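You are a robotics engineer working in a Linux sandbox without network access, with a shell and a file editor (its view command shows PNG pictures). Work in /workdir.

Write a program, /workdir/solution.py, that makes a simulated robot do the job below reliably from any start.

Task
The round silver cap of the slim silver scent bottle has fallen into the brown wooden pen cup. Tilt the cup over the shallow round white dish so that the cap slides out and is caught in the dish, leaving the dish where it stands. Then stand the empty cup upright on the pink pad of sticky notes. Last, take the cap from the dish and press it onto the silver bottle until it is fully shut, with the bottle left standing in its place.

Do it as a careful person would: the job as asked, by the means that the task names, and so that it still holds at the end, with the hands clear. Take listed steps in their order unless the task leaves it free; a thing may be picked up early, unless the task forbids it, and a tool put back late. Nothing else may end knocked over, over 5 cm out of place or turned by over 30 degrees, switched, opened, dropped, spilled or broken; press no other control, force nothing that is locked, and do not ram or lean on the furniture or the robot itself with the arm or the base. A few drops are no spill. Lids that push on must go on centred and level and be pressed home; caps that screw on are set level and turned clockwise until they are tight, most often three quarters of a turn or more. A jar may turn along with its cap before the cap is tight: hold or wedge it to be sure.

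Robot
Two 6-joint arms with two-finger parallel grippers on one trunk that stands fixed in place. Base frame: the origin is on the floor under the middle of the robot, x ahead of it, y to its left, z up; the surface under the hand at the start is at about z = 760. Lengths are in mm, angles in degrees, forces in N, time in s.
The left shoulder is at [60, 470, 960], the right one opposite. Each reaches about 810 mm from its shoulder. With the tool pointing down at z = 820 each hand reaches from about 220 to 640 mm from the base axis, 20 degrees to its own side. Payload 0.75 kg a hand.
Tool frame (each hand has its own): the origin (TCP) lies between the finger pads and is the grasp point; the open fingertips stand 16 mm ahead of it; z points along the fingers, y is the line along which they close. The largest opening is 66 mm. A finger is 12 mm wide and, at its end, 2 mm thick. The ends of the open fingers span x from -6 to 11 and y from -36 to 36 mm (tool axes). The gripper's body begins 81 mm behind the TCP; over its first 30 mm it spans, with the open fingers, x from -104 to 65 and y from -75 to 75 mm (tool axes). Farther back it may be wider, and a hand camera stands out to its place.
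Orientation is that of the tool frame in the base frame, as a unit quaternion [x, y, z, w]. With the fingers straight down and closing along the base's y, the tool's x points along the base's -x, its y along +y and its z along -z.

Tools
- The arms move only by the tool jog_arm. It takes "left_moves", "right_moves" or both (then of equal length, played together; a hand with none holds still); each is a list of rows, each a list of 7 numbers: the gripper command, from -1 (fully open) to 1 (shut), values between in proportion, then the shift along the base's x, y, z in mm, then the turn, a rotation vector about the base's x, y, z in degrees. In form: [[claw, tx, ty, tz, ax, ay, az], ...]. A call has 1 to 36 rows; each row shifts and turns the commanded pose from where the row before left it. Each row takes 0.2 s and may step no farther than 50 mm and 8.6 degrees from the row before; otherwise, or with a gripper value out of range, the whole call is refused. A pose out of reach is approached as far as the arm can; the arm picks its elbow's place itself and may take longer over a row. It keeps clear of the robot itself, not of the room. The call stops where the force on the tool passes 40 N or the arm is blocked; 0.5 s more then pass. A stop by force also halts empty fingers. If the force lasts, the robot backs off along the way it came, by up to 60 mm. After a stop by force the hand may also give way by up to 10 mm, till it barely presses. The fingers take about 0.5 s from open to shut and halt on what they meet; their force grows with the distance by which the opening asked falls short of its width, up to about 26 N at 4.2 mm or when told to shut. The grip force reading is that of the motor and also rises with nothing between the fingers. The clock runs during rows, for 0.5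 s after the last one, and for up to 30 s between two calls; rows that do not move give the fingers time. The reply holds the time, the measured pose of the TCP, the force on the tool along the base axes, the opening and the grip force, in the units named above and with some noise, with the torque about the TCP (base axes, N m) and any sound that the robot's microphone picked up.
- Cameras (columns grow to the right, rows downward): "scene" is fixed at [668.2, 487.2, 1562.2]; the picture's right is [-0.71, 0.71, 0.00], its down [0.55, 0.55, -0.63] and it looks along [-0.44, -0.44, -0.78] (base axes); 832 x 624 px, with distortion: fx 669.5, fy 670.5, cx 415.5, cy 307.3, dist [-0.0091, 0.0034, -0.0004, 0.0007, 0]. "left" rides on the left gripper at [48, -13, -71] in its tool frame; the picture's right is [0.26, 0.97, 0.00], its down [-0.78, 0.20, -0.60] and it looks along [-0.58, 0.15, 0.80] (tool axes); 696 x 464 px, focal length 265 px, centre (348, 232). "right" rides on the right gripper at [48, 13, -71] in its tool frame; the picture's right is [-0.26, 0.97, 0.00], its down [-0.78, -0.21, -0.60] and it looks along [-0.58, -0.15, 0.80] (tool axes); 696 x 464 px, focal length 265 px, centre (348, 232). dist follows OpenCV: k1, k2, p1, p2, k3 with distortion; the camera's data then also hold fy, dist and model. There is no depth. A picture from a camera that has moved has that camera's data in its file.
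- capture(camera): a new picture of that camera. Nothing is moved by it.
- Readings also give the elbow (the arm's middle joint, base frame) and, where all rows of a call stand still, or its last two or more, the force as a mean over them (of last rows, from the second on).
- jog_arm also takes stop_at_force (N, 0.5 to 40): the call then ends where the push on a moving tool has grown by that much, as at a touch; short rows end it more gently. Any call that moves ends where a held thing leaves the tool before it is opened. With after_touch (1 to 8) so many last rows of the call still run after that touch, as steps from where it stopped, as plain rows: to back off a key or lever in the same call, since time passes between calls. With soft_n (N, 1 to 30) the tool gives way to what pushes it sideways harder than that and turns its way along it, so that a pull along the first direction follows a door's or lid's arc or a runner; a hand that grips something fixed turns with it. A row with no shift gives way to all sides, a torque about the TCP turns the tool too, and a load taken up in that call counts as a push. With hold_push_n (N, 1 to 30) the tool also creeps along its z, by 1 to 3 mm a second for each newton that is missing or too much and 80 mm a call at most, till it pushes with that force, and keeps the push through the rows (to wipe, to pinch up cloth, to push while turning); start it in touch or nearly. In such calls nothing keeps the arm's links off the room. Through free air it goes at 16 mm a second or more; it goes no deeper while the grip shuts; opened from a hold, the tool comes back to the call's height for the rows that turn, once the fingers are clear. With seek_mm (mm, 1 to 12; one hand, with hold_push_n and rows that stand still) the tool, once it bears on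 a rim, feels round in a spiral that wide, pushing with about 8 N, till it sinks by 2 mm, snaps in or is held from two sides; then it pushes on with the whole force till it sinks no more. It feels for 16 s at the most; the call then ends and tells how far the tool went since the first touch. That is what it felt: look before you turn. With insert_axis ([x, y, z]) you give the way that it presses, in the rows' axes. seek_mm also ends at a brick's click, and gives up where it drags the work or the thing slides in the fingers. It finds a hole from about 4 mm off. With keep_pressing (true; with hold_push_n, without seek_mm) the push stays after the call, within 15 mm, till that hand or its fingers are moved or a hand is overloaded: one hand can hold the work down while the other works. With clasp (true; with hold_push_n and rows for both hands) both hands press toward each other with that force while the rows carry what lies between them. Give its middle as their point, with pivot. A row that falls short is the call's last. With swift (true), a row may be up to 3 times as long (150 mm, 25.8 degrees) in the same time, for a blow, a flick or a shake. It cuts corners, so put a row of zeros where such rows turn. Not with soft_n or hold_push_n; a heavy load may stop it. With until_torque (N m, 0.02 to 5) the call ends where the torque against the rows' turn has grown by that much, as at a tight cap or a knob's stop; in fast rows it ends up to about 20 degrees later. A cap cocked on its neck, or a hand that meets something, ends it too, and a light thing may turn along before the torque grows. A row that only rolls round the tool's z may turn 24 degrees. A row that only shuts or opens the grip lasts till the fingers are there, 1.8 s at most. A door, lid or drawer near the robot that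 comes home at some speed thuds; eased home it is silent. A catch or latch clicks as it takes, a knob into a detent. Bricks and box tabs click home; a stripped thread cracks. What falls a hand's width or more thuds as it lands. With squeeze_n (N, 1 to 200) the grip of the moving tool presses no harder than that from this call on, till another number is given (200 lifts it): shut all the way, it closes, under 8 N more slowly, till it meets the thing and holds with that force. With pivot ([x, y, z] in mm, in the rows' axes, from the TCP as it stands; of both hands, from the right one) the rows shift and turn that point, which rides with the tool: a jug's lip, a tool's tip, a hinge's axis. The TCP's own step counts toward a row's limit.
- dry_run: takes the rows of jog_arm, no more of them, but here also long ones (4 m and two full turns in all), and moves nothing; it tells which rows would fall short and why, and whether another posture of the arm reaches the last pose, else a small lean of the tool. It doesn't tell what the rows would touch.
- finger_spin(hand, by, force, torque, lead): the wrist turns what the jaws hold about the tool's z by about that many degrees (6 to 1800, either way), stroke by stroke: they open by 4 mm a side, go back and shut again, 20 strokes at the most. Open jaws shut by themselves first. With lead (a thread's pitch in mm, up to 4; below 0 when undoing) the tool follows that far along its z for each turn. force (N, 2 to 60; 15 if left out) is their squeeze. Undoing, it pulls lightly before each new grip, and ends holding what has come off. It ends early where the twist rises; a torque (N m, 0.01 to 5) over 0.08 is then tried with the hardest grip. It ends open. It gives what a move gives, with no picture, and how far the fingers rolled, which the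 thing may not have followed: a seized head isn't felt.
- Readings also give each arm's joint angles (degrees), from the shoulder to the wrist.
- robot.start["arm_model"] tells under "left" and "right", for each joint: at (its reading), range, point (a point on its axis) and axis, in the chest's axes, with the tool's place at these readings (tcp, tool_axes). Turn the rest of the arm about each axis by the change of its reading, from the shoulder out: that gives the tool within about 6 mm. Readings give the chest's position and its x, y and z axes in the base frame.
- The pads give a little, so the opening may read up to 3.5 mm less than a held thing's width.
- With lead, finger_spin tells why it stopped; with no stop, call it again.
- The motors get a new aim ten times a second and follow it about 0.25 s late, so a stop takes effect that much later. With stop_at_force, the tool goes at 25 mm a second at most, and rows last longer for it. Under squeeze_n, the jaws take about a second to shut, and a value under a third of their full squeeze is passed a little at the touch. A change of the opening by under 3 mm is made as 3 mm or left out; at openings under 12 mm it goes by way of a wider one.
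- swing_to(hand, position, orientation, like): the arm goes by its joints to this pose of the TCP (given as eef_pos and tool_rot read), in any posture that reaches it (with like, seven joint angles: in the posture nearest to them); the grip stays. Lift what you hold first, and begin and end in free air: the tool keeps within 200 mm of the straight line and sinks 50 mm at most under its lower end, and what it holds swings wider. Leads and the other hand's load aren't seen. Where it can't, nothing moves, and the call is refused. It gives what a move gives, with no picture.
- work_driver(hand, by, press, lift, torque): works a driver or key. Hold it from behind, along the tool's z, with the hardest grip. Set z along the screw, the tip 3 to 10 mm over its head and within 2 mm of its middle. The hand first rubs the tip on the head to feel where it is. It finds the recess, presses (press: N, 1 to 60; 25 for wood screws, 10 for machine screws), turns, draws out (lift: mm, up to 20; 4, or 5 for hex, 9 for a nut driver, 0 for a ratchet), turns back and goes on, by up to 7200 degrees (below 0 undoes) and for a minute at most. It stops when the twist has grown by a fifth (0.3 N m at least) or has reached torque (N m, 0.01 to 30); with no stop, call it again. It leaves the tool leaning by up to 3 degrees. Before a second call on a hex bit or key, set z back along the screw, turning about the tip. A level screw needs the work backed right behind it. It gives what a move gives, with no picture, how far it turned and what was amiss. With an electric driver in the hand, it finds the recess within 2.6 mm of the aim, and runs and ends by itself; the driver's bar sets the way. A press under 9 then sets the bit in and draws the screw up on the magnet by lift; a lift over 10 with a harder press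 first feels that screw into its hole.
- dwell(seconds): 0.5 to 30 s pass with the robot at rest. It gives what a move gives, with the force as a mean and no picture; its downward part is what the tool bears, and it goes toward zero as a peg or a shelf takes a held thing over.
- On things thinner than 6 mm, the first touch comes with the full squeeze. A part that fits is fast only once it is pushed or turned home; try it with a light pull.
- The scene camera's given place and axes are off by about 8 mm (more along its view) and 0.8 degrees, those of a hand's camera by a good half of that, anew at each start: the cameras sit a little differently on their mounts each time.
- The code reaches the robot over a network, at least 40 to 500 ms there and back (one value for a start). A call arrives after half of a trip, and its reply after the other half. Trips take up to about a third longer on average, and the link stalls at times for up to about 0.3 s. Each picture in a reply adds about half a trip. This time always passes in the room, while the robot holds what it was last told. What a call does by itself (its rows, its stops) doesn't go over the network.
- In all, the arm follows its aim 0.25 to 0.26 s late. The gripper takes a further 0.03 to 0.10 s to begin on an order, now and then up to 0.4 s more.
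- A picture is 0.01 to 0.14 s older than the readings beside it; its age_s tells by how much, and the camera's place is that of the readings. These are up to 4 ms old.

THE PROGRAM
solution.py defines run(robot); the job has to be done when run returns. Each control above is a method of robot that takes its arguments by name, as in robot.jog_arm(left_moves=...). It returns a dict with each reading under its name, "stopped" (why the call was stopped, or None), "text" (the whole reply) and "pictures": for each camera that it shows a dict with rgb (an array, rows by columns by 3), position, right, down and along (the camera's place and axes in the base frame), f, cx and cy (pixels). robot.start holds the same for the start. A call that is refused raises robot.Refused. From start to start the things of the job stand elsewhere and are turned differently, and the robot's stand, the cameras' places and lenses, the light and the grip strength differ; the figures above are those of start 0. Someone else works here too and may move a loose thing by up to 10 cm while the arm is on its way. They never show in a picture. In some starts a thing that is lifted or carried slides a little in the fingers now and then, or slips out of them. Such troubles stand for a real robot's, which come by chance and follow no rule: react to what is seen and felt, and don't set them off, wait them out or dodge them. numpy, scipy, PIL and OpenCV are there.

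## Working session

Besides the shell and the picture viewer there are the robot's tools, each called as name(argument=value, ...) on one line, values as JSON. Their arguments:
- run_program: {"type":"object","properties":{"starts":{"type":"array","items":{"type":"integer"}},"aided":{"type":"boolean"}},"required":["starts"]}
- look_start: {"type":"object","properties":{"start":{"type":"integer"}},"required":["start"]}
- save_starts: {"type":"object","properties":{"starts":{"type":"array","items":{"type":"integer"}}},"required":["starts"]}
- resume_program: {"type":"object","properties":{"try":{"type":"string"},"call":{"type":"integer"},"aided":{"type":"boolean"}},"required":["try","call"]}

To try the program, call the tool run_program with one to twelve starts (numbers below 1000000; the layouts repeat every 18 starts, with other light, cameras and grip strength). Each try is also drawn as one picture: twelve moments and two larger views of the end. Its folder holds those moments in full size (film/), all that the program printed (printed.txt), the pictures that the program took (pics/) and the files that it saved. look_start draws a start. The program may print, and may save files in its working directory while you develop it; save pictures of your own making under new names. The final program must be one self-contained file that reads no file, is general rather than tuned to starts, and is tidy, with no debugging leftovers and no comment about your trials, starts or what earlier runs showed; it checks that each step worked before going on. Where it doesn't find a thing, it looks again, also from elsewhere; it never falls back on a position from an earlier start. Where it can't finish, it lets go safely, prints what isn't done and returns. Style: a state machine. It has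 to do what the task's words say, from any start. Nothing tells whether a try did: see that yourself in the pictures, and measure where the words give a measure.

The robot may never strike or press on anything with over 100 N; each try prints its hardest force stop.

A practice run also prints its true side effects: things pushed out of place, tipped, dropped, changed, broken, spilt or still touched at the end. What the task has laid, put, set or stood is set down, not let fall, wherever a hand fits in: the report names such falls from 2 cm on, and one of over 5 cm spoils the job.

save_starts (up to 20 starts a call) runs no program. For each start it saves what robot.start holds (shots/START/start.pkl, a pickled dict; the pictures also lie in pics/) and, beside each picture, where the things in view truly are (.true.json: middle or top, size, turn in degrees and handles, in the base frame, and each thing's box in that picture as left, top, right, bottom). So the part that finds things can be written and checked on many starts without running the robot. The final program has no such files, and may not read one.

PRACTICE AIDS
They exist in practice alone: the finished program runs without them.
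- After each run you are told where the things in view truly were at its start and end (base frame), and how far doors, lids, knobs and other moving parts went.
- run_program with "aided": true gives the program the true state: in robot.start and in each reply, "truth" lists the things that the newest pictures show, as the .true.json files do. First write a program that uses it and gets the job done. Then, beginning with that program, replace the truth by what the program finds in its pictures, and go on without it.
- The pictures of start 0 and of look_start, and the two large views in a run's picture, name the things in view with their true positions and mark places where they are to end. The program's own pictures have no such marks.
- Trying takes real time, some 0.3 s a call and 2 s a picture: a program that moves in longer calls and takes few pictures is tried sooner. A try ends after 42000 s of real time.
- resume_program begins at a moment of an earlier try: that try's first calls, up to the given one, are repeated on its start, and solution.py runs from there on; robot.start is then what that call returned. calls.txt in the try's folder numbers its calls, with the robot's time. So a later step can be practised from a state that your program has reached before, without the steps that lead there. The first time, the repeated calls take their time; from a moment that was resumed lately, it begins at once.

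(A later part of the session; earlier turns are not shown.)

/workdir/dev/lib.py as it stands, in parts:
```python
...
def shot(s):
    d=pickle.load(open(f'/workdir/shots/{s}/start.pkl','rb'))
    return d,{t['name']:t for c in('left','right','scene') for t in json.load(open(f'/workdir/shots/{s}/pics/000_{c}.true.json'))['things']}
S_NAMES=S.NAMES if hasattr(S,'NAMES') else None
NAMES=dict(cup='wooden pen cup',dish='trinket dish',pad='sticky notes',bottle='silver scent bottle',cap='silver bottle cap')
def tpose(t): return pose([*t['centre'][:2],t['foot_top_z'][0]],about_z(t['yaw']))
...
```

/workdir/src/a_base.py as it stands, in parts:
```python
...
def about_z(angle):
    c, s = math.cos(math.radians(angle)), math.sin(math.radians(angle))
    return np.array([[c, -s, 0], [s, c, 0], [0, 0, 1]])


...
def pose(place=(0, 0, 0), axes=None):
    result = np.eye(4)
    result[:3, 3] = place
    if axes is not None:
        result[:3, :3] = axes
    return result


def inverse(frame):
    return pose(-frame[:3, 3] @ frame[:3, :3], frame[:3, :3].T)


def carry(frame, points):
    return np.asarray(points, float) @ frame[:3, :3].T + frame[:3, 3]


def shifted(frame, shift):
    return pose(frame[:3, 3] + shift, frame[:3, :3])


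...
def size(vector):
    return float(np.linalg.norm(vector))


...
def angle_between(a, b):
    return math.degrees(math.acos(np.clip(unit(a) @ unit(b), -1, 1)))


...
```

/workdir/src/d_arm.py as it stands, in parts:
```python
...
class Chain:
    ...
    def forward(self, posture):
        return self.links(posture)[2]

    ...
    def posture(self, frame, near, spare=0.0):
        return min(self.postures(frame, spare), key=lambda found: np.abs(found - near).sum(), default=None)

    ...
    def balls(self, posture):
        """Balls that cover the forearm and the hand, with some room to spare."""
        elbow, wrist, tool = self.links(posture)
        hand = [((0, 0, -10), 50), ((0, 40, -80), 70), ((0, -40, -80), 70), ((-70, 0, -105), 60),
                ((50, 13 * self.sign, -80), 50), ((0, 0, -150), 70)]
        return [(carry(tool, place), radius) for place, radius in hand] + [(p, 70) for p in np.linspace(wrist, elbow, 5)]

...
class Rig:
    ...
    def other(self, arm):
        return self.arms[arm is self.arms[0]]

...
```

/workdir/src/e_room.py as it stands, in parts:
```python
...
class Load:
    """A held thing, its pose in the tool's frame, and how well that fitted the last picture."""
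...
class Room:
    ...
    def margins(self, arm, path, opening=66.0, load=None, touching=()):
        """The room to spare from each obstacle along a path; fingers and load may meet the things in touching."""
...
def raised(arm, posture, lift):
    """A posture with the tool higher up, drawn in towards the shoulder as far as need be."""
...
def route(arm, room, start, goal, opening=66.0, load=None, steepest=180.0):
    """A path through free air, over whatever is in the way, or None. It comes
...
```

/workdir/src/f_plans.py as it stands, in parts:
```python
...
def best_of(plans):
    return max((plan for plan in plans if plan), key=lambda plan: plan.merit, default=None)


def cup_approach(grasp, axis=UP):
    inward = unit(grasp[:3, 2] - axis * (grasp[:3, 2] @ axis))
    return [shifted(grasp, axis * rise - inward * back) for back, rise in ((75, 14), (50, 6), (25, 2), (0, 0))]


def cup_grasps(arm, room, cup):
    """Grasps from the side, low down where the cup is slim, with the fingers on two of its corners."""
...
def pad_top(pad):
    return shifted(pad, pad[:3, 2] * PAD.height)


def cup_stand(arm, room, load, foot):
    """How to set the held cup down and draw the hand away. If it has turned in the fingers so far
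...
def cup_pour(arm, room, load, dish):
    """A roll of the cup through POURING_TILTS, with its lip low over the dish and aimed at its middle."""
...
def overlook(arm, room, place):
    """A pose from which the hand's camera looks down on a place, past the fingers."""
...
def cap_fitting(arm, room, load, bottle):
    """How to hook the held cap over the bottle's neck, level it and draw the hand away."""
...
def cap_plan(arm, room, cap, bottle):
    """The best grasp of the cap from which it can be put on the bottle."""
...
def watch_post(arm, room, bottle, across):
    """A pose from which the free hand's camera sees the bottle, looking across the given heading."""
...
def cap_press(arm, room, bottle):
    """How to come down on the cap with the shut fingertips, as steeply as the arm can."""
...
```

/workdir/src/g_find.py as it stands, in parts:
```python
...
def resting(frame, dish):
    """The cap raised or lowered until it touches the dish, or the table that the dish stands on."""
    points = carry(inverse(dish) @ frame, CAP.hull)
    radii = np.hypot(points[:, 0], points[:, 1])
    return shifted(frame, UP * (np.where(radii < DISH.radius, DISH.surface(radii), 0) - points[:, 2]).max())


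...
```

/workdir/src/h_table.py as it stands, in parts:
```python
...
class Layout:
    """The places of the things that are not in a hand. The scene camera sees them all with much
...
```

```bash
cd /workdir/dev; cat > t29.py <<'EOF'
from lib import *
import time,h
class R: start=shot(0)[0]
rig=Rig(R); rng=np.random.default_rng(int(sys.argv[1]) if len(sys.argv)>1 else 0)
def rt(lay,arm,a,b,op,load=None,steep=180,other=PARKED):
    room=lay.room(rig.other(arm).balls(other)); p=route(arm,room,a,b,op,load,steep)
    if p is None: return 'NOROUTE'
    m=room.margins(arm,p[3:-3] or p,op,load); k=min(m,key=m.get); return f"{len(p)}:{m[k]:.0f}{str(S_NAMES.get(k,k))[:2]}"
def bm(lay,p,op,load=None,t=()): return round(lay.room().margins(p.arm,p.path,op,load,t).get(BOTTLE,99))
for s in range(18):
    d,T=shot(s); P={CUP:tpose(T[NAMES['cup']]),DISH:tpose(T[NAMES['dish']]),PAD:tpose(T[NAMES['pad']]),BOTTLE:tpose(T[NAMES['bottle']])}
    if len(sys.argv)>1:
        k=[CUP,DISH,PAD,BOTTLE][rng.integers(4)]
        while True:
            f=shifted(P[k],about_z(rng.uniform(0,360))[:,0]*rng.uniform(50,100))
            if all(size(f[:2,3]-g[:2,3])>o.radius+k.radius+15 for o,g in P.items() if o is not k) and 300<f[0,3]<620: break
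        P[k]=f; print(S_NAMES[k],f[:2,3].round(),end=' ')
    lay=Layout(rig); lay.places=dict(P); t=time.time(); best=None
    for arm in rig.arms:
        g=best_of(cup_grasps(arm,lay.room(),P[CUP])); rest=lay.room(without=CUP)
        ld=g and Load(CUP,inverse(g.end)@P[CUP]); po=g and cup_pour(arm,rest,ld,P[DISH]); st=po and cup_stand(arm,rest,ld,pad_top(P[PAD]))
        if st and (not best or g.merit+po.merit+st.merit>best[0]): best=(g.merit+po.merit+st.merit,arm,g,ld,po,st)
    if not best: print(s,'NO CUP PLAN'); continue
    _,arm,g,ld,po,st=best; o=[rt(lay,arm,PARKED,g.path[0],66),'b',bm(lay,g,66,None,[CUP])]; del lay.places[CUP]
    up=arm.posture(shifted(g.end,UP*20),g.path[-1])
    o+=[rt(lay,arm,up,po.path[0],55,ld,75),'b',bm(lay,po,54,ld),'lip',[round(carry(arm.forward(po.path[k]),ld.points)[:,2].min()-TABLE) for k in(5,8)],rt(lay,arm,raised(arm,po.path[0],25),st.path[0],55,ld)]
    lay.places[CUP]=pad_top(P[PAD]); away=arm.posture(cup_approach(st.end)[0],st.path[-1])
    lk=best_of(overlook(a,lay.room(),P[DISH][:3,3]) for a in rig.arms)
    o+=[rt(lay,arm,away,PARKED,66,None),rt(lay,arm,away,lk.path[0],66) if lk and lk.arm is arm else '-' if lk else 'NOLOOK']
    ax=aim(140,0); cap=resting(pose(P[DISH][:3,3]-ax@CAP.middle,ax),P[DISH]); cp=best_of(cap_plan(a,lay.room(),cap,P[BOTTLE]) for a in rig.arms)
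    if cp:
        a=cp.arm; cl=Load(CAP,inverse(cp.end)@cap); ft=cap_fitting(a,lay.room(),cl,P[BOTTLE]); up=a.posture(shifted(cp.end,UP*35),cp.path[-1])
        w=watch_post(rig.other(a),lay.room([b for q in ft.path[::2] for b in a.balls(q)]),P[BOTTLE],ft.heading+8*a.sign)
        o+=[a.name[0],rt(lay,a,up,ft.path[0],24,cl) if up is not None else 'NOLIFT','b',bm(lay,ft,40,None,[BOTTLE]),rt(lay,w.arm,PARKED,w.path[0],66,other=ft.path[0]) if w else 'NOWATCH']
    else: o+=['NOCAP']
    lay.places[CAPPED]=lay.places.pop(BOTTLE); pr=best_of(cap_press(a,lay.room(),P[BOTTLE]) for a in rig.arms)
    o+=[rt(lay,pr.arm,PARKED,pr.path[0],45),round(90-angle_between(pr.end[:3,2],-UP))] if pr else ['NOPRESS']
    print(s,arm.name[0],*o,round(time.time()-t,1))
EOF
python3 t29.py; python3 t29.py 1; python3 t29.py 2
```

```text
0 l 30:26cu b 181 23:36ta b 33 lip [38, 72] 40:47cl 44:28cu 53:28cu l 29:49bo b 60 28:66cl 29:72bo 86 1.8
1 l 33:28ta b 320 37:48ta b 143 lip [38, 72] 49:38cl 46:33cu 53:34cu l 42:36bo b 63 27:48bo 26:72bo 86 1.7
2 l 35:25cu b 240 22:47ta b 107 lip [38, 72] 18:52cl 28:38cu 33:32cu l 31:39bo b 63 28:67bo 25:71bo 86 1.2
3 l 35:24cu b 273 20:35di b 37 lip [38, 72] 26:47di 38:21cu - r 57:50bo b 51 33:48cl 26:70bo 86 1.3
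4 l 29:28cu b 201 18:57di b 100 lip [38, 72] 29:45di 32:34cu - r 38:56bo b 57 36:55cl 31:70bo 86 1.6
5 l 40:38cu b 127 29:63di b 59 lip [51, 72] 29:37di 32:27cu - r 30:48di b 57 33:54cl 29:70bo 86 1.5
6 l 42:28cu b 298 49:59cl b 35 lip [38, 72] 31:36cl 41:27cu 41:27cu l 28:38bo b 60 32:47cl 24:70bo 86 1.7
7 l 34:27ta b 337 39:42de b 143 lip [38, 72] 46:48ta 41:42cu 58:34cu l 29:37bo b 63 25:43cl 30:72bo 78 1.7
8 l 29:31cu b 224 43:39di b 55 lip [38, 72] 24:48ta 35:25cu 44:25cu l 24:37bo b 63 24:90bo 28:72bo 78 1.3
9 l 43:29cu b 257 30:34ta b 53 lip [38, 72] 31:38pa 33:36cl - r 40:53cl b 57 29:70cl 29:70bo 86 1.7
10 l 42:18de b 192 31:55ta b 41 lip [38, 72] 28:43di 42:27cu 36:27cu l 49:62bo b 60 28:84cl 31:71bo 70 1.7
11 r 35:29de b 180 10:36pa b 34 lip [38, 72] 14:40pa 32:34cu 26:34cu r 34:39bo b 57 34:75cu 21:70bo 86 1.6
12 l 33:26cu b 256 26:50di b 38 lip [38, 72] 24:48cl 36:25cu 48:25cu r 46:44cl b 51 33:39cl 28:70bo 86 1.5
13 l 44:32cu b 178 47:54cl b 71 lip [38, 72] 36:50ta 34:40cu 48:28cu l 25:36bo b 60 26:41cl 28:73bo 70 1.7
14 l 42:32cu b 194 34:44cl b 69 lip [38, 72] 30:46di 48:24de 40:15de l 27:42bo b 63 32:54cl 26:71bo 86 1.6
15 l 37:26cu b 185 36:39cl b 48 lip [77, 72] 44:40cl 34:46cl 51:28cu l 32:41bo b 64 29:64cl 26:71bo 86 1.5
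16 l 42:27cu b 285 31:37cl b 120 lip [38, 72] 47:46cl 49:34cu 56:39cu l 27:43bo b 60 36:46cl 25:70bo 86 1.7
17 l 40:28cu b 226 41:49cl b 32 lip [85, 72] 38:36cl 34:26cu 48:26cu l 32:40bo b 63 32:51cl 26:70bo 86 1.5
dish [459.  63.] 0 l 30:26cu b 181 37:35cl b 67 lip [78, 72] 35:34cl 34:30cl 57:28cu l 30:40bo b 63 28:71cl 29:72bo 86 1.7
pad [430. 541.] 1 l 46:15cl b 332 42:37cl b 143 lip [38, 72] 56:45cl 44:28cu 57:28cu l 42:36bo b 63 27:48bo 26:72bo 86 1.9
bottle [ 462. -201.] 2 l 35:25cu b 306 22:47ta b 166 lip [38, 72] 18:52cl 28:38cu 33:32cu NOCAP 24:70bo 86 1.0
dish [417. -24.] 3 l 35:24cu b 273 31:33cl b 92 lip [38, 72] 31:39cl 38:21cu - r 60:52bo b 48 33:48cl 26:70bo 86 1.6
bottle [ 459. -192.] 4 l 29:28cu b 203 18:51cl b 52 lip [38, 72] 29:45di 32:34cu - r 40:47cl b 57 33:46cl 24:70bo 86 1.6
bottle [ 530. -247.] 5 l 40:38cu b 191 29:63di b 96 lip [51, 72] 29:37di 32:27cu - r 35:38cl b 57 35:81cl 27:70bo 86 1.5
cup [445. 245.] 6 l 43:32cu b 216 36:36cl b 35 lip [38, 72] 49:46cl 32:30cu 62:27cu l 28:38bo b 60 32:47cl 24:70bo 86 1.6
dish [393. 203.] 7 l 34:27ta b 337 40:42de b 186 lip [38, 72] 44:44ta 41:42cu 55:34cu l 45:36bo b 63 25:43cl 30:72bo 78 1.7
cup [594. 314.] 8 l 28:32cu b 295 39:50cl b 55 lip [38, 72] 24:48ta 35:25cu 44:25cu l 24:37bo b 63 24:90bo 28:72bo 78 1.4
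bottle [ 573. -149.] 9 l 35:46pa b 312 30:34ta b 119 lip [38, 72] 31:38pa 33:44cu - r 36:47cl b 57 33:91cl 30:71bo 70 1.7
cup [341. 278.] 10 l 38:33cl b 222 55:41cl b 41 lip [38, 72] 28:43di 42:27cu 36:27cu l 49:62bo b 60 28:84cl 31:71bo 70 1.8
pad [596.  94.] 11 NO CUP PLAN
dish [508.  64.] 12 l 33:26cu b 256 21:40di b 60 lip [38, 72] 24:40di 36:25cu 48:25cu NOCAP 28:70bo 86 1.0
pad [456. 383.] 13 l 44:32cu b 178 47:54cl b 71 lip [38, 72] 32:51cl 32:32cu 49:27cu l 25:36bo b 60 26:41cl 28:73bo 70 1.7
pad [329. 337.] 14 l 34:26cu b 298 28:39di b 69 lip [38, 72] 48:35cl 35:47ta 50:33cu l 27:42bo b 63 32:54cl 26:71bo 86 1.6
pad [338. 267.] 15 l 37:26cu b 185 36:39cl b 48 lip [77, 72] 41:41cl 46:33cu 50:35cu l 32:41bo b 64 29:64cl 26:71bo 86 1.6
cup [335. 268.] 16 l 44:28cu b 376 56:41cl b 73 lip [40, 74] 52:46de 68:38cu 56:38cu l 27:43bo b 60 36:46cl 25:70bo 86 1.8
pad [538. 283.] 17 l 32:49cu b 226 25:53ta b 42 lip [38, 72] 22:50cl 31:28cu 43:27cu l 32:40bo b 63 32:67bo 26:70bo 86 1.3
bottle [349. -83.] 0 l 30:26cu b 240 23:36ta b 92 lip [38, 72] 40:47cl 44:28cu 53:28cu l 43:37di b 60 28:44bo 24:72bo 86 1.6
dish [404. 176.] 1 l 33:28ta b 320 57:46cl b 109 lip [38, 72] 49:49cl 46:33cu 54:34cu l 48:35cl b 63 27:48bo 26:72bo 86 1.8
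cup [369. 130.] 2 l 35:49cu b 229 31:38di b 107 lip [38, 72] 18:52cl 28:38cu 33:32cu l 31:39bo b 63 28:67bo 25:71bo 86 1.4
pad [367. 329.] 3 l 35:24cu b 273 20:35di b 37 lip [38, 72] 46:35cl 46:33cu - r 57:50bo b 51 33:48cl 26:70bo 86 1.5
bottle [ 458. -249.] 4 l 29:28cu b 260 18:50cl b 82 lip [38, 72] 29:45di 32:34cu - r 40:45cl b 57 35:54cl 22:69bo 86 1.6
dish [ 378. -181.] 5 NO CUP PLAN
cup [355. 255.] 6 l 44:29cu b 359 51:62cl b 35 lip [38, 72] 49:46cl 32:30cu 62:27cu l 28:38bo b 60 32:47cl 24:70bo 86 1.7
cup [373. 329.] 7 l 45:28cu b 359 39:48ta b 143 lip [38, 72] 46:48ta 41:42cu 58:34cu l 29:37bo b 63 25:43cl 30:72bo 78 1.7
bottle [ 499. -116.] 8 l 29:31cu b 273 43:39di b 111 lip [38, 72] 24:48ta 35:25cu 44:25cu NOCAP 29:71bo 78 1.1
cup [403.  79.] 9 l 33:25cu b 184 26:34di b 88 lip [38, 72] 45:38cl 33:36cl - r 40:53cl b 57 29:70cl 29:70bo 86 1.8
dish [577. 191.] 10 l 42:18de b 192 47:27cl b 38 lip [55, 72] 37:46di 42:27cu 34:27cu l 48:43bo b 60 28:87ar 31:71bo 70 1.7
dish [ 371. -126.] 11 l 33:26cu b 235 24:46di b 27 lip [51, 72] 18:36bo 34:44cu - r 36:40bo b 57 34:75cu 21:70bo 86 1.6
dish [530.  30.] 12 l 33:26cu b 256 23:44di b 29 lip [38, 72] 28:46di 36:25cu 50:25cu NOCAP 28:70bo 86 1.0
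cup [327. 286.] 13 l 46:28cu b 308 36:42ta b 71 lip [38, 72] 36:50ta 34:40cu 48:28cu l 25:36bo b 60 26:41cl 28:73bo 70 1.7
dish [397. 160.] 14 l 43:13cl b 333 37:16cl b 197 lip [38, 72] 41:45di 48:24de 37:15de l 29:47bo b 63 32:54cl 26:71bo 86 1.6
bottle [ 330. -143.] 15 l 37:26cu b 238 23:46di b 42 lip [38, 72] 45:61cl 34:46cl 51:28cu l 31:64bo b 63 29:63bo 21:69bo 86 1.5
bottle [439. -80.] 16 l 42:27cu b 234 31:54ta b 68 lip [38, 72] 37:39cl 49:34cu 56:39cu l 26:37bo b 60 24:44cl 30:71bo 86 1.6
dish [506.  64.] 17 l 32:31cl b 226 49:46cl b 51 lip [38, 72] 24:38di 34:26cu 44:26cu l 24:39bo b 63 32:67bo 26:70bo 86 1.3
```

```bash
cd /workdir; ls; wc -l src/*.py; cat dev/h.py; ls runs | tail -20
```

```text
dev
old
pics
runs
shots
solution.py
src
start0
tmp
  105 src/a_base.py
  157 src/b_shapes.py
  203 src/c_vision.py
  281 src/d_arm.py
   98 src/e_room.py
  291 src/f_plans.py
  168 src/g_find.py
   87 src/h_table.py
   58 src/i_gauge.py
  489 src/j_job.py
 1937 total
"""Harness: runs the Job with logging; truth is only printed, never used."""
import sys; sys.path.insert(0,'/workdir/dev')
from lib import *
import traceback
N=dict(cup='wooden pen cup',dish='trinket dish',pad='sticky notes',bottle='silver scent bottle',cap='silver bottle cap')
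SHOW=dict(cup='cup',load='*',pad='pad cup',stood='cup pad',moved='cup dish pad bottle cap',cap='cap',dish='dish',tilt='cup cap dish',glitter='cap dish',bottle='rel',cross='rel',hooked='rel',level='rel',capped='rel',push='rel',lift='rel')
def fmt(w):
    if isinstance(w,S.Sighting): return f'<{w.fit:.2f}/{w.share:.2f} {w.frame[:3,3].round(1)} h{heading_of(w.frame[:3,2]):.0f} t{angle_between(w.frame[:3,2],UP):.0f}>'
    if isinstance(w,S.Move): return f"{w.arm.name} {w.path[-1].round()} spare {w.spare:.0f} pitch {90-angle_between(w.end[:3,2],-UP):.0f} "+' '.join(f'{k}={getattr(w,k):.0f}' for k in('heading','lean','dip','opening') if hasattr(w,k))
    if isinstance(w,tuple): return ' '.join(map(fmt,w))
    if isinstance(w,(float,np.floating)): return f'{w:.2f}'
    if isinstance(w,np.ndarray): return str(w.round(1))
    return str(w)
def start(robot,Job=None,first=None,peek=True):
    so=sys.stdout; dbg=open('dbg.txt','w',buffering=1); spy=Spy(robot); job=(Job or S.Job)(spy); trail=[]; aided='truth' in robot.start; k=[0]
    def tell(keys):
        T=spy.truth; out=[]
        for key in keys.split():
            if key=='*': key=S.NAMES[job.arm.load.shape]
            if key=='rel' and N['cap'] in T and N['bottle'] in T: c,b=T[N['cap']],T[N['bottle']]; out.append(f"{np.array(c['centre'])-b['centre']+[0,0,40]} t{c['tilt']} b{b['tilt']}")
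            elif N.get(key) in T: out.append(f"{key} {T[N[key]]['centre']} t{T[N[key]].get('tilt')}")
        return ' '.join(out)
    def note(what,*w):
        if what=='state': spy.tag=w[0]; print('--',w[0],spy.calls,job.rig.readings['time'],file=dbg); return
        if what=='trail': trail.append('%.1f,%.1f,%.1f(%.0f)'%(*w[0],w[1],w[2])); return
        if what=='hooked': print('   ',*trail[-12:],file=dbg); trail.clear()
        if aided and peek:
            if what=='tilt' and w[0] in(90,130,153): job.rig.picture('scene')
            elif what=='tilt': return
            if what in('push','lift'):
                k[0]+=1
                if k[0]%4==0: job.arm.look()
        print(spy.calls,what,*map(fmt,w),'|',tell(SHOW.get(what,'')),file=dbg)
    class Tee:
        def write(s,t):
            dbg.write(t)
            if t.startswith(('Setback','Giving','Not')): so.write(t[:110]+' ')
            if t.startswith('Done'): so.write('+')
        def flush(s): pass
    S.note=note; sys.stdout=Tee()
    if first: job.begin=types.MethodType(first,job)
    try: job.run()
    except Exception: traceback.print_exc(file=dbg); print(traceback.format_exc()[-300:],file=so)
    finally: sys.stdout=so
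def run(robot): start(robot)
021_start2
022_start2
023_start2
024_start2
025_start2
025_start7
026_start2
027_start2
028_start2
029_start2
030_start2
031_start2
032_start2
033_start2
033_start6
034_start2
035_start10
035_start2
035_start6
035_start8
```

```bash
cd /workdir; cat src/a_base.py src/b_shapes.py src/c_vision.py
```

```text
"""Pour the scent bottle's cap from the pen cup into the dish, stand the cup on the
sticky notes, and press the cap onto the bottle.

Lengths are in mm and angles in degrees. A pose is a 4 x 4 matrix in the base frame.
A thing's own frame has its origin in the middle of its foot and z along its axis.
"""
import collections
import contextlib
import functools
import itertools
import math
import re

import cv2
import numpy as np
from scipy.spatial.transform import Rotation

TABLE = 760.0
UP = np.array([0.0, 0.0, 1.0])


# ---------------------------------------------------------------- rigid motions

def turn(vector):
    return cv2.Rodrigues(np.radians(np.asarray(vector, float)))[0]


def turn_vector(rotation):
    return Rotation.from_matrix(rotation).as_rotvec(degrees=True)


def about_x(angle):
    c, s = math.cos(math.radians(angle)), math.sin(math.radians(angle))
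    return np.array([[1, 0, 0], [0, c, -s], [0, s, c]])


def about_y(angle):
    c, s = math.cos(math.radians(angle)), math.sin(math.radians(angle))
    return np.array([[c, 0, s], [0, 1, 0], [-s, 0, c]])


def about_z(angle):
    c, s = math.cos(math.radians(angle)), math.sin(math.radians(angle))
    return np.array([[c, -s, 0], [s, c, 0], [0, 0, 1]])


def aim(heading, pitch, roll=0.0):
    """Axes whose z has this heading and points down by pitch."""
    return about_z(heading) @ about_y(90 + pitch) @ about_z(roll)


def pose(place=(0, 0, 0), axes=None):
    result = np.eye(4)
    result[:3, 3] = place
    if axes is not None:
        result[:3, :3] = axes
    return result


def inverse(frame):
    return pose(-frame[:3, 3] @ frame[:3, :3], frame[:3, :3].T)


def carry(frame, points):
    return np.asarray(points, float) @ frame[:3, :3].T + frame[:3, 3]


def shifted(frame, shift):
    return pose(frame[:3, 3] + shift, frame[:3, :3])


def turned(frame, rotation, pivot):
    return pose(pivot + rotation @ (frame[:3, 3] - pivot), rotation @ frame[:3, :3])


def difference(start, end):
    """The shift and the rotation vector that lead from one pose to another."""
    return end[:3, 3] - start[:3, 3], turn_vector(end[:3, :3] @ start[:3, :3].T)


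def size(vector):
    return float(np.linalg.norm(vector))


def unit(vector):
    return vector / max(size(vector), 1e-9)


def wrap(angle, period=360.0):
    return (angle + period / 2) % period - period / 2


def heading_of(vector):
    return math.degrees(math.atan2(vector[1], vector[0]))


def angle_between(a, b):
    return math.degrees(math.acos(np.clip(unit(a) @ unit(b), -1, 1)))


def align(a, b):
    """The smallest rotation that takes direction a to direction b."""
    return turn(unit(np.cross(a, b)) * angle_between(a, b))


# ---------------------------------------------------------------- shapes
# outline(eye) gives the edges seen from eye, in the thing's frame: points and tangents.

def line_points(start, end, count):
    along = (np.arange(count) + 0.5) / count
    return start + (end - start) * along[:, None], np.tile(unit(end - start), (count, 1))


def ring_points(radius, height, count, phase=0.0):
    a = phase + (np.arange(count) + 0.5) * 2 * np.pi / count
    return (np.c_[radius * np.cos(a), radius * np.sin(a), np.full(count, height)],
            np.c_[-np.sin(a), np.cos(a), np.zeros(count)])


def joined(parts):
    return tuple(np.vstack([np.zeros((0, 3)), *(part[k] for part in parts)]) for k in (0, 1))


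class Shape:
    """profile lists (radius, height) from the foot up; spacing is that of outline points."""

    def __init__(self, profile, spacing):
        self.profile = np.array(profile, float)
        self.spacing = spacing
        self.height = self.profile[-1, 1]
        self.radius = self.profile[:, 0].max()
        self.middle = UP * self.height / 2
        self.hull = np.vstack([ring_points(r, z, 12)[0] for r, z in self.profile])

    def count(self, length):
        return max(1, round(length / self.spacing))

    def wall(self, heights):
        """The radius to keep out of."""
        return np.interp(heights, self.profile[:, 1], self.profile[:, 0])

    def distance(self, points):
        """Roughly how far points lie outside the solid."""
        heights = points[..., 2]
        side = np.hypot(points[..., 0], points[..., 1]) - self.wall(heights)
        ends = np.maximum(-heights, heights - self.height)
        return np.where((side > 0) & (ends > 0), np.hypot(side, ends), np.maximum(side, ends))


class Prism(Shape):
    """A convex solid whose sides face along x and at equal steps from there."""

    def __init__(self, profile, spacing, sides, rim):
        super().__init__(profile, spacing)
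        self.sides, self.rim = sides, rim
        self.corners = np.array([ring_points(r, z, sides)[0] for r, z in self.profile])
        self.hull = self.corners.reshape(-1, 3)

    def outline(self, eye):
        here, after = self.corners, np.roll(self.corners, -1, axis=1)
        normals = np.cross(after[:-1] - here[:-1], here[1:] - here[:-1])
        facing = np.vstack([[eye[2] < 0] * self.sides, ((eye - here[:-1]) * normals).sum(2) > 0,
                            [eye[2] > self.height] * self.sides])
        edges = [(here[k, j], after[k, j]) for k, j in np.argwhere(facing[:-1] != facing[1:])]
        upright = facing[1:-1] != np.roll(facing[1:-1], 1, axis=1)
        edges += [(here[k, j], here[k + 1, j]) for k, j in np.argwhere(upright)]
        if eye[2] - self.height > 0.15 * size(eye):
            rim = ring_points(self.rim, self.height, self.sides)[0]
            edges += [(rim[j - 1], rim[j]) for j in range(self.sides) if facing[-2, j - 1]]
        return joined([line_points(a, b, self.count(size(b - a))) for a, b in edges])


class Lathe(Shape):
    """A round solid; creases are the places in the profile that show as rings."""

    def __init__(self, profile, spacing, creases, sparse_below=0.0):
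        super().__init__(profile, spacing)
        self.creases, self.sparse_below = creases, sparse_below

    def wall(self, heights):
        return self.radius

    def outline(self, eye):
        reach, facing = max(math.hypot(eye[0], eye[1]), 1e-6), math.atan2(eye[1], eye[0])
        parts = []
        for (r0, z0), (r1, z1) in zip(self.profile[:-1], self.profile[1:]):
            cosine = (r0 + (r1 - r0) / (z1 - z0) * (eye[2] - z0)) / reach
            if abs(cosine) < 1:
                thinning = 3 if z1 <= self.sparse_below else 1
                count = self.count(math.hypot(r1 - r0, z1 - z0) / thinning)
                for a in (facing - math.acos(cosine), facing + math.acos(cosine)):
                    out = np.array([math.cos(a), math.sin(a), 0])
                    parts.append(line_points(out * r0 + UP * z0, out * r1 + UP * z1, count))
        for radius, height in self.profile[self.creases]:
            thinning = 3 if height < self.sparse_below else 1
            parts.append(ring_points(radius, height, self.count(2 * np.pi * radius / thinning), facing))
        points, tangents = joined(parts)
        rays = eye - points
        rays /= np.linalg.norm(rays, axis=1)[:, None]
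        steps = points[:, None] + rays[:, None] * np.geomspace(0.6, self.height, 20)[None, :, None]
        wall = np.interp(steps[..., 2], self.profile[:, 1], self.profile[:, 0], left=0, right=0)
        seen = ~(np.hypot(steps[..., 0], steps[..., 1]) < wall - 0.1).any(1)
        return points[seen], tangents[seen]


class Bowl(Shape):
    """An open dish: its rim and, where the rim does not hide it, the edge of its floor."""

    def __init__(self, profile, spacing, floor):
        super().__init__(profile, spacing)
        self.floor = floor

    def surface(self, radii):
        return np.interp(radii, [self.floor[0] + 2, self.radius - 1], [8, self.height + 1])

    def distance(self, points):
        radii = np.hypot(points[..., 0], points[..., 1])
        above = points[..., 2] - self.surface(radii)
        side = radii - self.radius - 1
        return np.where(side > 0, np.hypot(side, np.maximum(above, 0)), above * np.interp(radii, [25, 35], [1, 0.8]))

    def outline(self, eye):
        points, tangents = ring_points(*self.floor, self.count(np.pi * self.floor[0]))
        crossing = points + (eye - points) * (self.height - self.floor[1]) / (eye[2] - self.floor[1])
        seen = (np.hypot(crossing[:, 0], crossing[:, 1]) < self.radius - 4) & (eye[2] > self.height)
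        return joined([ring_points(self.radius, self.height, self.count(2 * np.pi * self.radius)),
                       (points[seen], tangents[seen])])


class Fingers:
    """The edges of both fingers near their tips, in the tool's frame."""
    middle = np.array([3.0, 0.0, 16.0])

    def __init__(self, opening):
        half = opening / 2 - 0.1
        tip_front, tip_back = np.array([7.7, half, 16]), np.array([-2.0, half, 16])
        back, outer_tip = np.array([-16.6, half + 4, -25]), np.array([7.7, half + 2.3, 16])
        outer = np.array([14.1, half + 15.3, -15])
        edges = [(tip_front, tip_back, 0.1, 0.9, 8), (tip_back, back, 0.03, 1, 20), (outer_tip, outer, 0.04, 1, 20)]
        points, tangents = joined([line_points(a + (b - a) * s, a + (b - a) * e, n) for a, b, s, e, n in edges])
        wedge = np.array([tip_front, tip_back, outer_tip, tip_back + (back - tip_back) * 2.2,
                          outer_tip + (outer - outer_tip) * 2.2, [20, half + 3, -52]])
        mirror = np.array([1, -1, 1])
        self.edges = joined([(points, tangents), (points * mirror, tangents * mirror)])
        self.wedges = (wedge, wedge * mirror)

    def outline(self, eye):
        return self.edges


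CUP = Prism([(27.8, 0), (38.4, 92.6), (29.3, 105)], 3.5, sides=6, rim=28.2)
PAD = Prism([(53.7, 0), (53.7, 10)], 4.0, sides=4, rim=53.7)
DISH = Bowl([(31, 0), (54, 23)], 4.0, floor=(30, 4))
BOTTLE = Lathe([(14.6, 0), (12.6, 8), (12.7, 23), (13.4, 39), (15.6, 60), (17.6, 75.4), (15.75, 92.7), (6.7, 102.8),
                (6.3, 115.5), (4.0, 115.6), (4.0, 121.5)], 1.5, creases=[0, 5, 6, 7, 8, 10], sparse_below=76)
CAP = Lathe([(9.3, 0), (12.9, 5.9), (9.5, 13.7), (13.2, 21.9), (12.95, 31.3), (7.2, 36.4), (2, 38.8)], 1.5,
            creases=[0, 1, 2, 3, 4, 5])
NECK, SEAT = 116.8, 106.5
CAPPED = Lathe([*BOTTLE.profile[:8], (6.6, SEAT - 0.1), *(CAP.profile + [0, SEAT])], 1.5,
               creases=[0, 5, 6, 7, 9, 10, 11, 12, 13, 14], sparse_below=76)


# ---------------------------------------------------------------- fitting shapes to pictures

class View:
    """A picture, the pose of its camera, and the pixels that nothing known hides."""

    def __init__(self, picture, camera=None):
        if camera is None:
            axes = np.c_[picture["right"], picture["down"], picture["along"]]
            camera = pose(picture["position"], Rotation.from_matrix(axes).as_matrix())
        self.camera = camera
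        self.focal = np.array([picture["f"], picture.get("fy", picture["f"])])
        self.centre = np.array([picture["cx"], picture["cy"]]) - 0.5
        self.distortion = picture.get("dist")
        self.fixed = self.distortion is not None
        self.image = cv2.GaussianBlur(np.asarray(picture["rgb"], np.float32), (0, 0), 0.8)
        self.free = np.zeros(self.image.shape[:2], np.uint8)
        self.free[3:-3, 3:-3] = 1
        dx, dy = (cv2.Sobel(self.image, cv2.CV_32F, *order) / 8 for order in ((1, 0), (0, 1)))
        self.tensor = np.dstack([(dx * dx - dy * dy).sum(2), 2 * (dx * dy).sum(2), (dx * dx + dy * dy).sum(2)])
        self.grain = 3 * float(np.percentile(self.tensor[..., 2], 35)) + 2.0
        self.fields = {}

    def white(self):
        """The colour of the table, which fills most of the strip in front of the robot."""
        strip = block((280, 520), (-250, 450), (TABLE, TABLE))
        pixels = self.pixels(strip[self.depths(strip) > 40])
        columns, rows = pixels[self.shows(pixels)].round().astype(int).T
        return np.median(self.image[rows, columns] if len(rows) > 20 else self.image.reshape(-1, 3), 0) + 2

    def glitter(self):
        """Near 1 where the picture has fine detail, as on polished metal, and near 0 where it is smooth."""
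        detail = np.log(self.image + 12)
        detail -= cv2.GaussianBlur(detail, (0, 0), 2.5)
        energy = sum(cv2.Sobel(detail, cv2.CV_32F, *order) ** 2 for order in ((1, 0), (0, 1))).sum(2)
        return cv2.GaussianBlur(energy / (energy + 20 * np.percentile(energy[self.free > 0], 25)), (0, 0), 1.0)

    @property
    def eye(self):
        return self.camera[:3, 3]

    def depths(self, points):
        return (points - self.eye) @ self.camera[:3, 2]

    def pixels(self, points):
        local = (np.asarray(points, float) - self.eye) @ self.camera[:3, :3]
        flat = local[..., :2] / np.maximum(local[..., 2:], 2.0)
        if self.distortion is not None:
            k1, k2, p1, p2, k3 = self.distortion
            x, y = np.clip(flat[..., 0], -2, 2), np.clip(flat[..., 1], -2, 2)
            r2 = x * x + y * y
            gain = 1 + r2 * (k1 + r2 * (k2 + r2 * k3))
            flat = np.stack([x * gain + 2 * p1 * x * y + p2 * (r2 + 2 * x * x),
                             y * gain + p1 * (r2 + 2 * y * y) + 2 * p2 * x * y], -1)
        return self.centre + self.focal * flat

    def ray(self, pixel):
        return unit(self.camera[:3, :3] @ np.r_[(pixel - self.centre) / self.focal, 1])

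    def at_height(self, pixel, height):
        ray = self.ray(pixel)
        return self.eye + ray * (height - self.eye[2]) / min(ray[2], -1e-3)

    def region(self, points):
        """The pixels within the convex hull of the points."""
        mask = np.zeros_like(self.free)
        corners = np.clip(self.pixels(points), -8000, 8000).round().astype(np.int32)
        return cv2.fillConvexPoly(mask, cv2.convexHull(corners), 1)

    def hide(self, points, margin=3):
        self.free[cv2.dilate(self.region(points), np.ones((2 * margin + 1,) * 2, np.uint8)) > 0] = 0
        self.fields = {}

    def shows(self, pixels):
        rows, columns = self.free.shape
        column, row = pixels[:, 0].round().clip(0, columns - 1), pixels[:, 1].round().clip(0, rows - 1)
        return self.free[row.astype(int), column.astype(int)] > 0

    def field(self, blur):
        """Edge directions as doubled angles, near unit length on clear edges of any contrast."""
        if blur not in self.fields:
            energy = cv2.GaussianBlur(self.tensor[..., 2], (0, 0), 2.0)
            field = self.tensor[..., :2] / (0.5 * (self.tensor[..., 2] + energy) + self.grain)[..., None]
            field *= self.free[..., None]
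            self.fields[blur] = cv2.GaussianBlur(field, (0, 0), blur) if blur else field
        return self.fields[blur]

    def outline(self, shape, frame):
        """The shape's edge points, their pixels, and their normals in the picture."""
        points, tangents = shape.outline(carry(inverse(frame), self.eye))
        points, tangents = carry(frame, points), tangents @ frame[:3, :3].T
        ahead = self.depths(points) > 15
        points, tangents = points[ahead], tangents[ahead]
        pixels = self.pixels(points)
        along = self.pixels(points + 0.2 * tangents) - pixels
        along /= np.linalg.norm(along, axis=1)[:, None] + 1e-9
        return points, pixels, np.c_[along[:, 1], -along[:, 0]]

    def nearest_edges(self, pixels, normals, reach):
        """How far along each normal the most likely edge lies, and a weight for it."""
        offsets = np.arange(-reach - 1, reach + 1.01, 0.5)
        lines = pixels[:, None] + normals[:, None] * offsets[None, :, None]
        sideways = np.c_[-normals[:, 1], normals[:, 0]][:, None]
        profile = sum(cv2.remap(self.image, (lines + k * sideways).astype(np.float32), None, cv2.INTER_CUBIC,
                                borderMode=cv2.BORDER_REPLICATE) for k in (-1.3, 0, 1.3)) / 3
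        slope = np.linalg.norm(profile[:, 2:] - profile[:, :-2], axis=2)
        before, here, after = slope[:, :-2], slope[:, 1:-1], slope[:, 2:]
        offsets = offsets[2:-2]
        merit = np.sqrt(here) * ((here > before) & (here >= after)) * np.exp(-1.1 * (offsets / reach) ** 2)
        best = np.arange(len(pixels)), merit.argmax(1)
        a, b, c = before[best], here[best], after[best]
        found = merit[best] > 0
        distance = offsets[best[1]] + found * 0.25 * (a - c) / np.minimum(a - 2 * b + c, -1e-6)
        return distance, found * b * b / (b * b + 4 * self.grain)

    def agreement(self, shape, frame):
        """How well the picture's edges follow the outline (about 0 to 1), and the share in sight."""
        _, pixels, normals = self.outline(shape, frame)
        seen = self.shows(pixels)
        if seen.sum() < 12:
            return 0.0, 0.0
        sampled = cv2.remap(self.field(0), pixels[seen][None].astype(np.float32), None, cv2.INTER_LINEAR)[0]
        return float((sampled * doubled(normals[seen])).sum(1).mean()), float(seen.mean())


def doubled(normals):
    return np.c_[normals[:, 0] ** 2 - normals[:, 1] ** 2, 2 * normals[:, 0] * normals[:, 1]]


def sweep(view, shape, seeds, reach, keep, blur=1.5):
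    """Slides each seed's outline over the picture by up to reach pixels; gives the best poses."""
    field = np.pad(view.field(blur), ((2 * reach,) * 2, (2 * reach,) * 2, (0, 0)))
    width = 2 * reach + 1
    peaks = []
    for seed in seeds:
        _, pixels, normals = view.outline(shape, seed)
        corners = pixels.round().astype(int) + reach
        inside = ((corners >= 0) & (corners + width <= field.shape[1::-1])).all(1)
        if inside.sum() < 12:
            continue
        stride = 1 + inside.sum() // 130
        corners, weights = corners[inside][::stride], doubled(normals[inside][::stride]).astype(np.float32)
        total = np.zeros((width, width), np.float32)
        for (x, y), weight in zip(corners, weights):
            total += cv2.transform(field[y:y + width, x:x + width], weight[None])
        total *= stride / len(pixels)
        middle = carry(seed, shape.middle)
        for _ in range(2):
            _, score, _, spot = cv2.minMaxLoc(total)
            ray = view.ray(view.pixels(middle) + np.array(spot) - reach)
            peaks.append((score, shifted(seed, view.eye + ray * size(middle - view.eye) - middle)))
            cv2.circle(total, spot, 6, -1.0, -1)
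    return [frame for _, frame in sorted(peaks, key=lambda peak: -peak[0])[:keep]]


class Prior:
    """Where a shape is expected, with the spreads of its place and of its lean. The place is that of
    the pivot, a point in the shape's frame, or else that of its middle."""

    def __init__(self, frame, place, tilt, pivot=None):
        self.frame, self.pivot = frame, pivot
        self.weights = np.diag(1 / np.r_[np.broadcast_to(place, 3), np.broadcast_to(tilt, 3)])

    def centre(self, shape, frame):
        return carry(frame, shape.middle if self.pivot is None else self.pivot)

    def misfit(self, shape, frame):
        """The weighted departure of a pose; a turn about the shape's own axis does not count."""
        lean = turn_vector(align(self.frame[:3, 2], frame[:3, 2]))
        return self.weights @ np.r_[self.centre(shape, frame) - self.centre(shape, self.frame), lean]


def refine(views, shape, frame, prior, reaches=(5, 4, 3, 2, 2, 1.5)):
    """Moves a pose until the shape's outline lies on the edges of all views."""
    for reach in reaches:
        middle = prior.centre(shape, frame)
        rows, gaps, weights = [np.zeros((0, 6))], [[]], [[]]
        for view in views:
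            points, pixels, normals = view.outline(shape, frame)
            seen = view.shows(pixels)
            if seen.sum() < 8:
                continue
            points, pixels, normals = points[seen], pixels[seen], normals[seen]
            gap, weight = view.nearest_edges(pixels, normals, reach)
            slope = np.stack([((view.pixels(points + step) - pixels) * normals).sum(1) * 10
                              for step in np.eye(3) / 10], 1)
            rows.append(np.c_[slope, np.radians(np.cross(points - middle, slope))])
            gaps.append(gap)
            weights.append(weight)
        rows, gaps, weights = np.vstack(rows), np.concatenate(gaps), np.concatenate(weights)
        spin = np.r_[0, 0, 0, frame[:3, 2]]
        springs = prior.weights @ (np.eye(6) - np.outer(spin, spin))
        pull = springs.T @ prior.misfit(shape, frame)
        stiffness = springs.T @ springs + np.outer(spin, spin) * (0.03 if isinstance(shape, Prism) else 100)
        step = np.zeros(6)
        for scale in (1.0, 0.5, 0.3, 0.25):
            trust = weights / (1 + ((gaps - rows @ step) / (scale * reach)) ** 2) / (0.5 * reach) ** 2
            step = np.linalg.solve(rows.T @ (rows * trust[:, None]) + stiffness, rows.T @ (trust * gaps) - pull)
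        frame = shifted(turned(frame, turn(step[3:]), middle), step[:3])
    return frame
```

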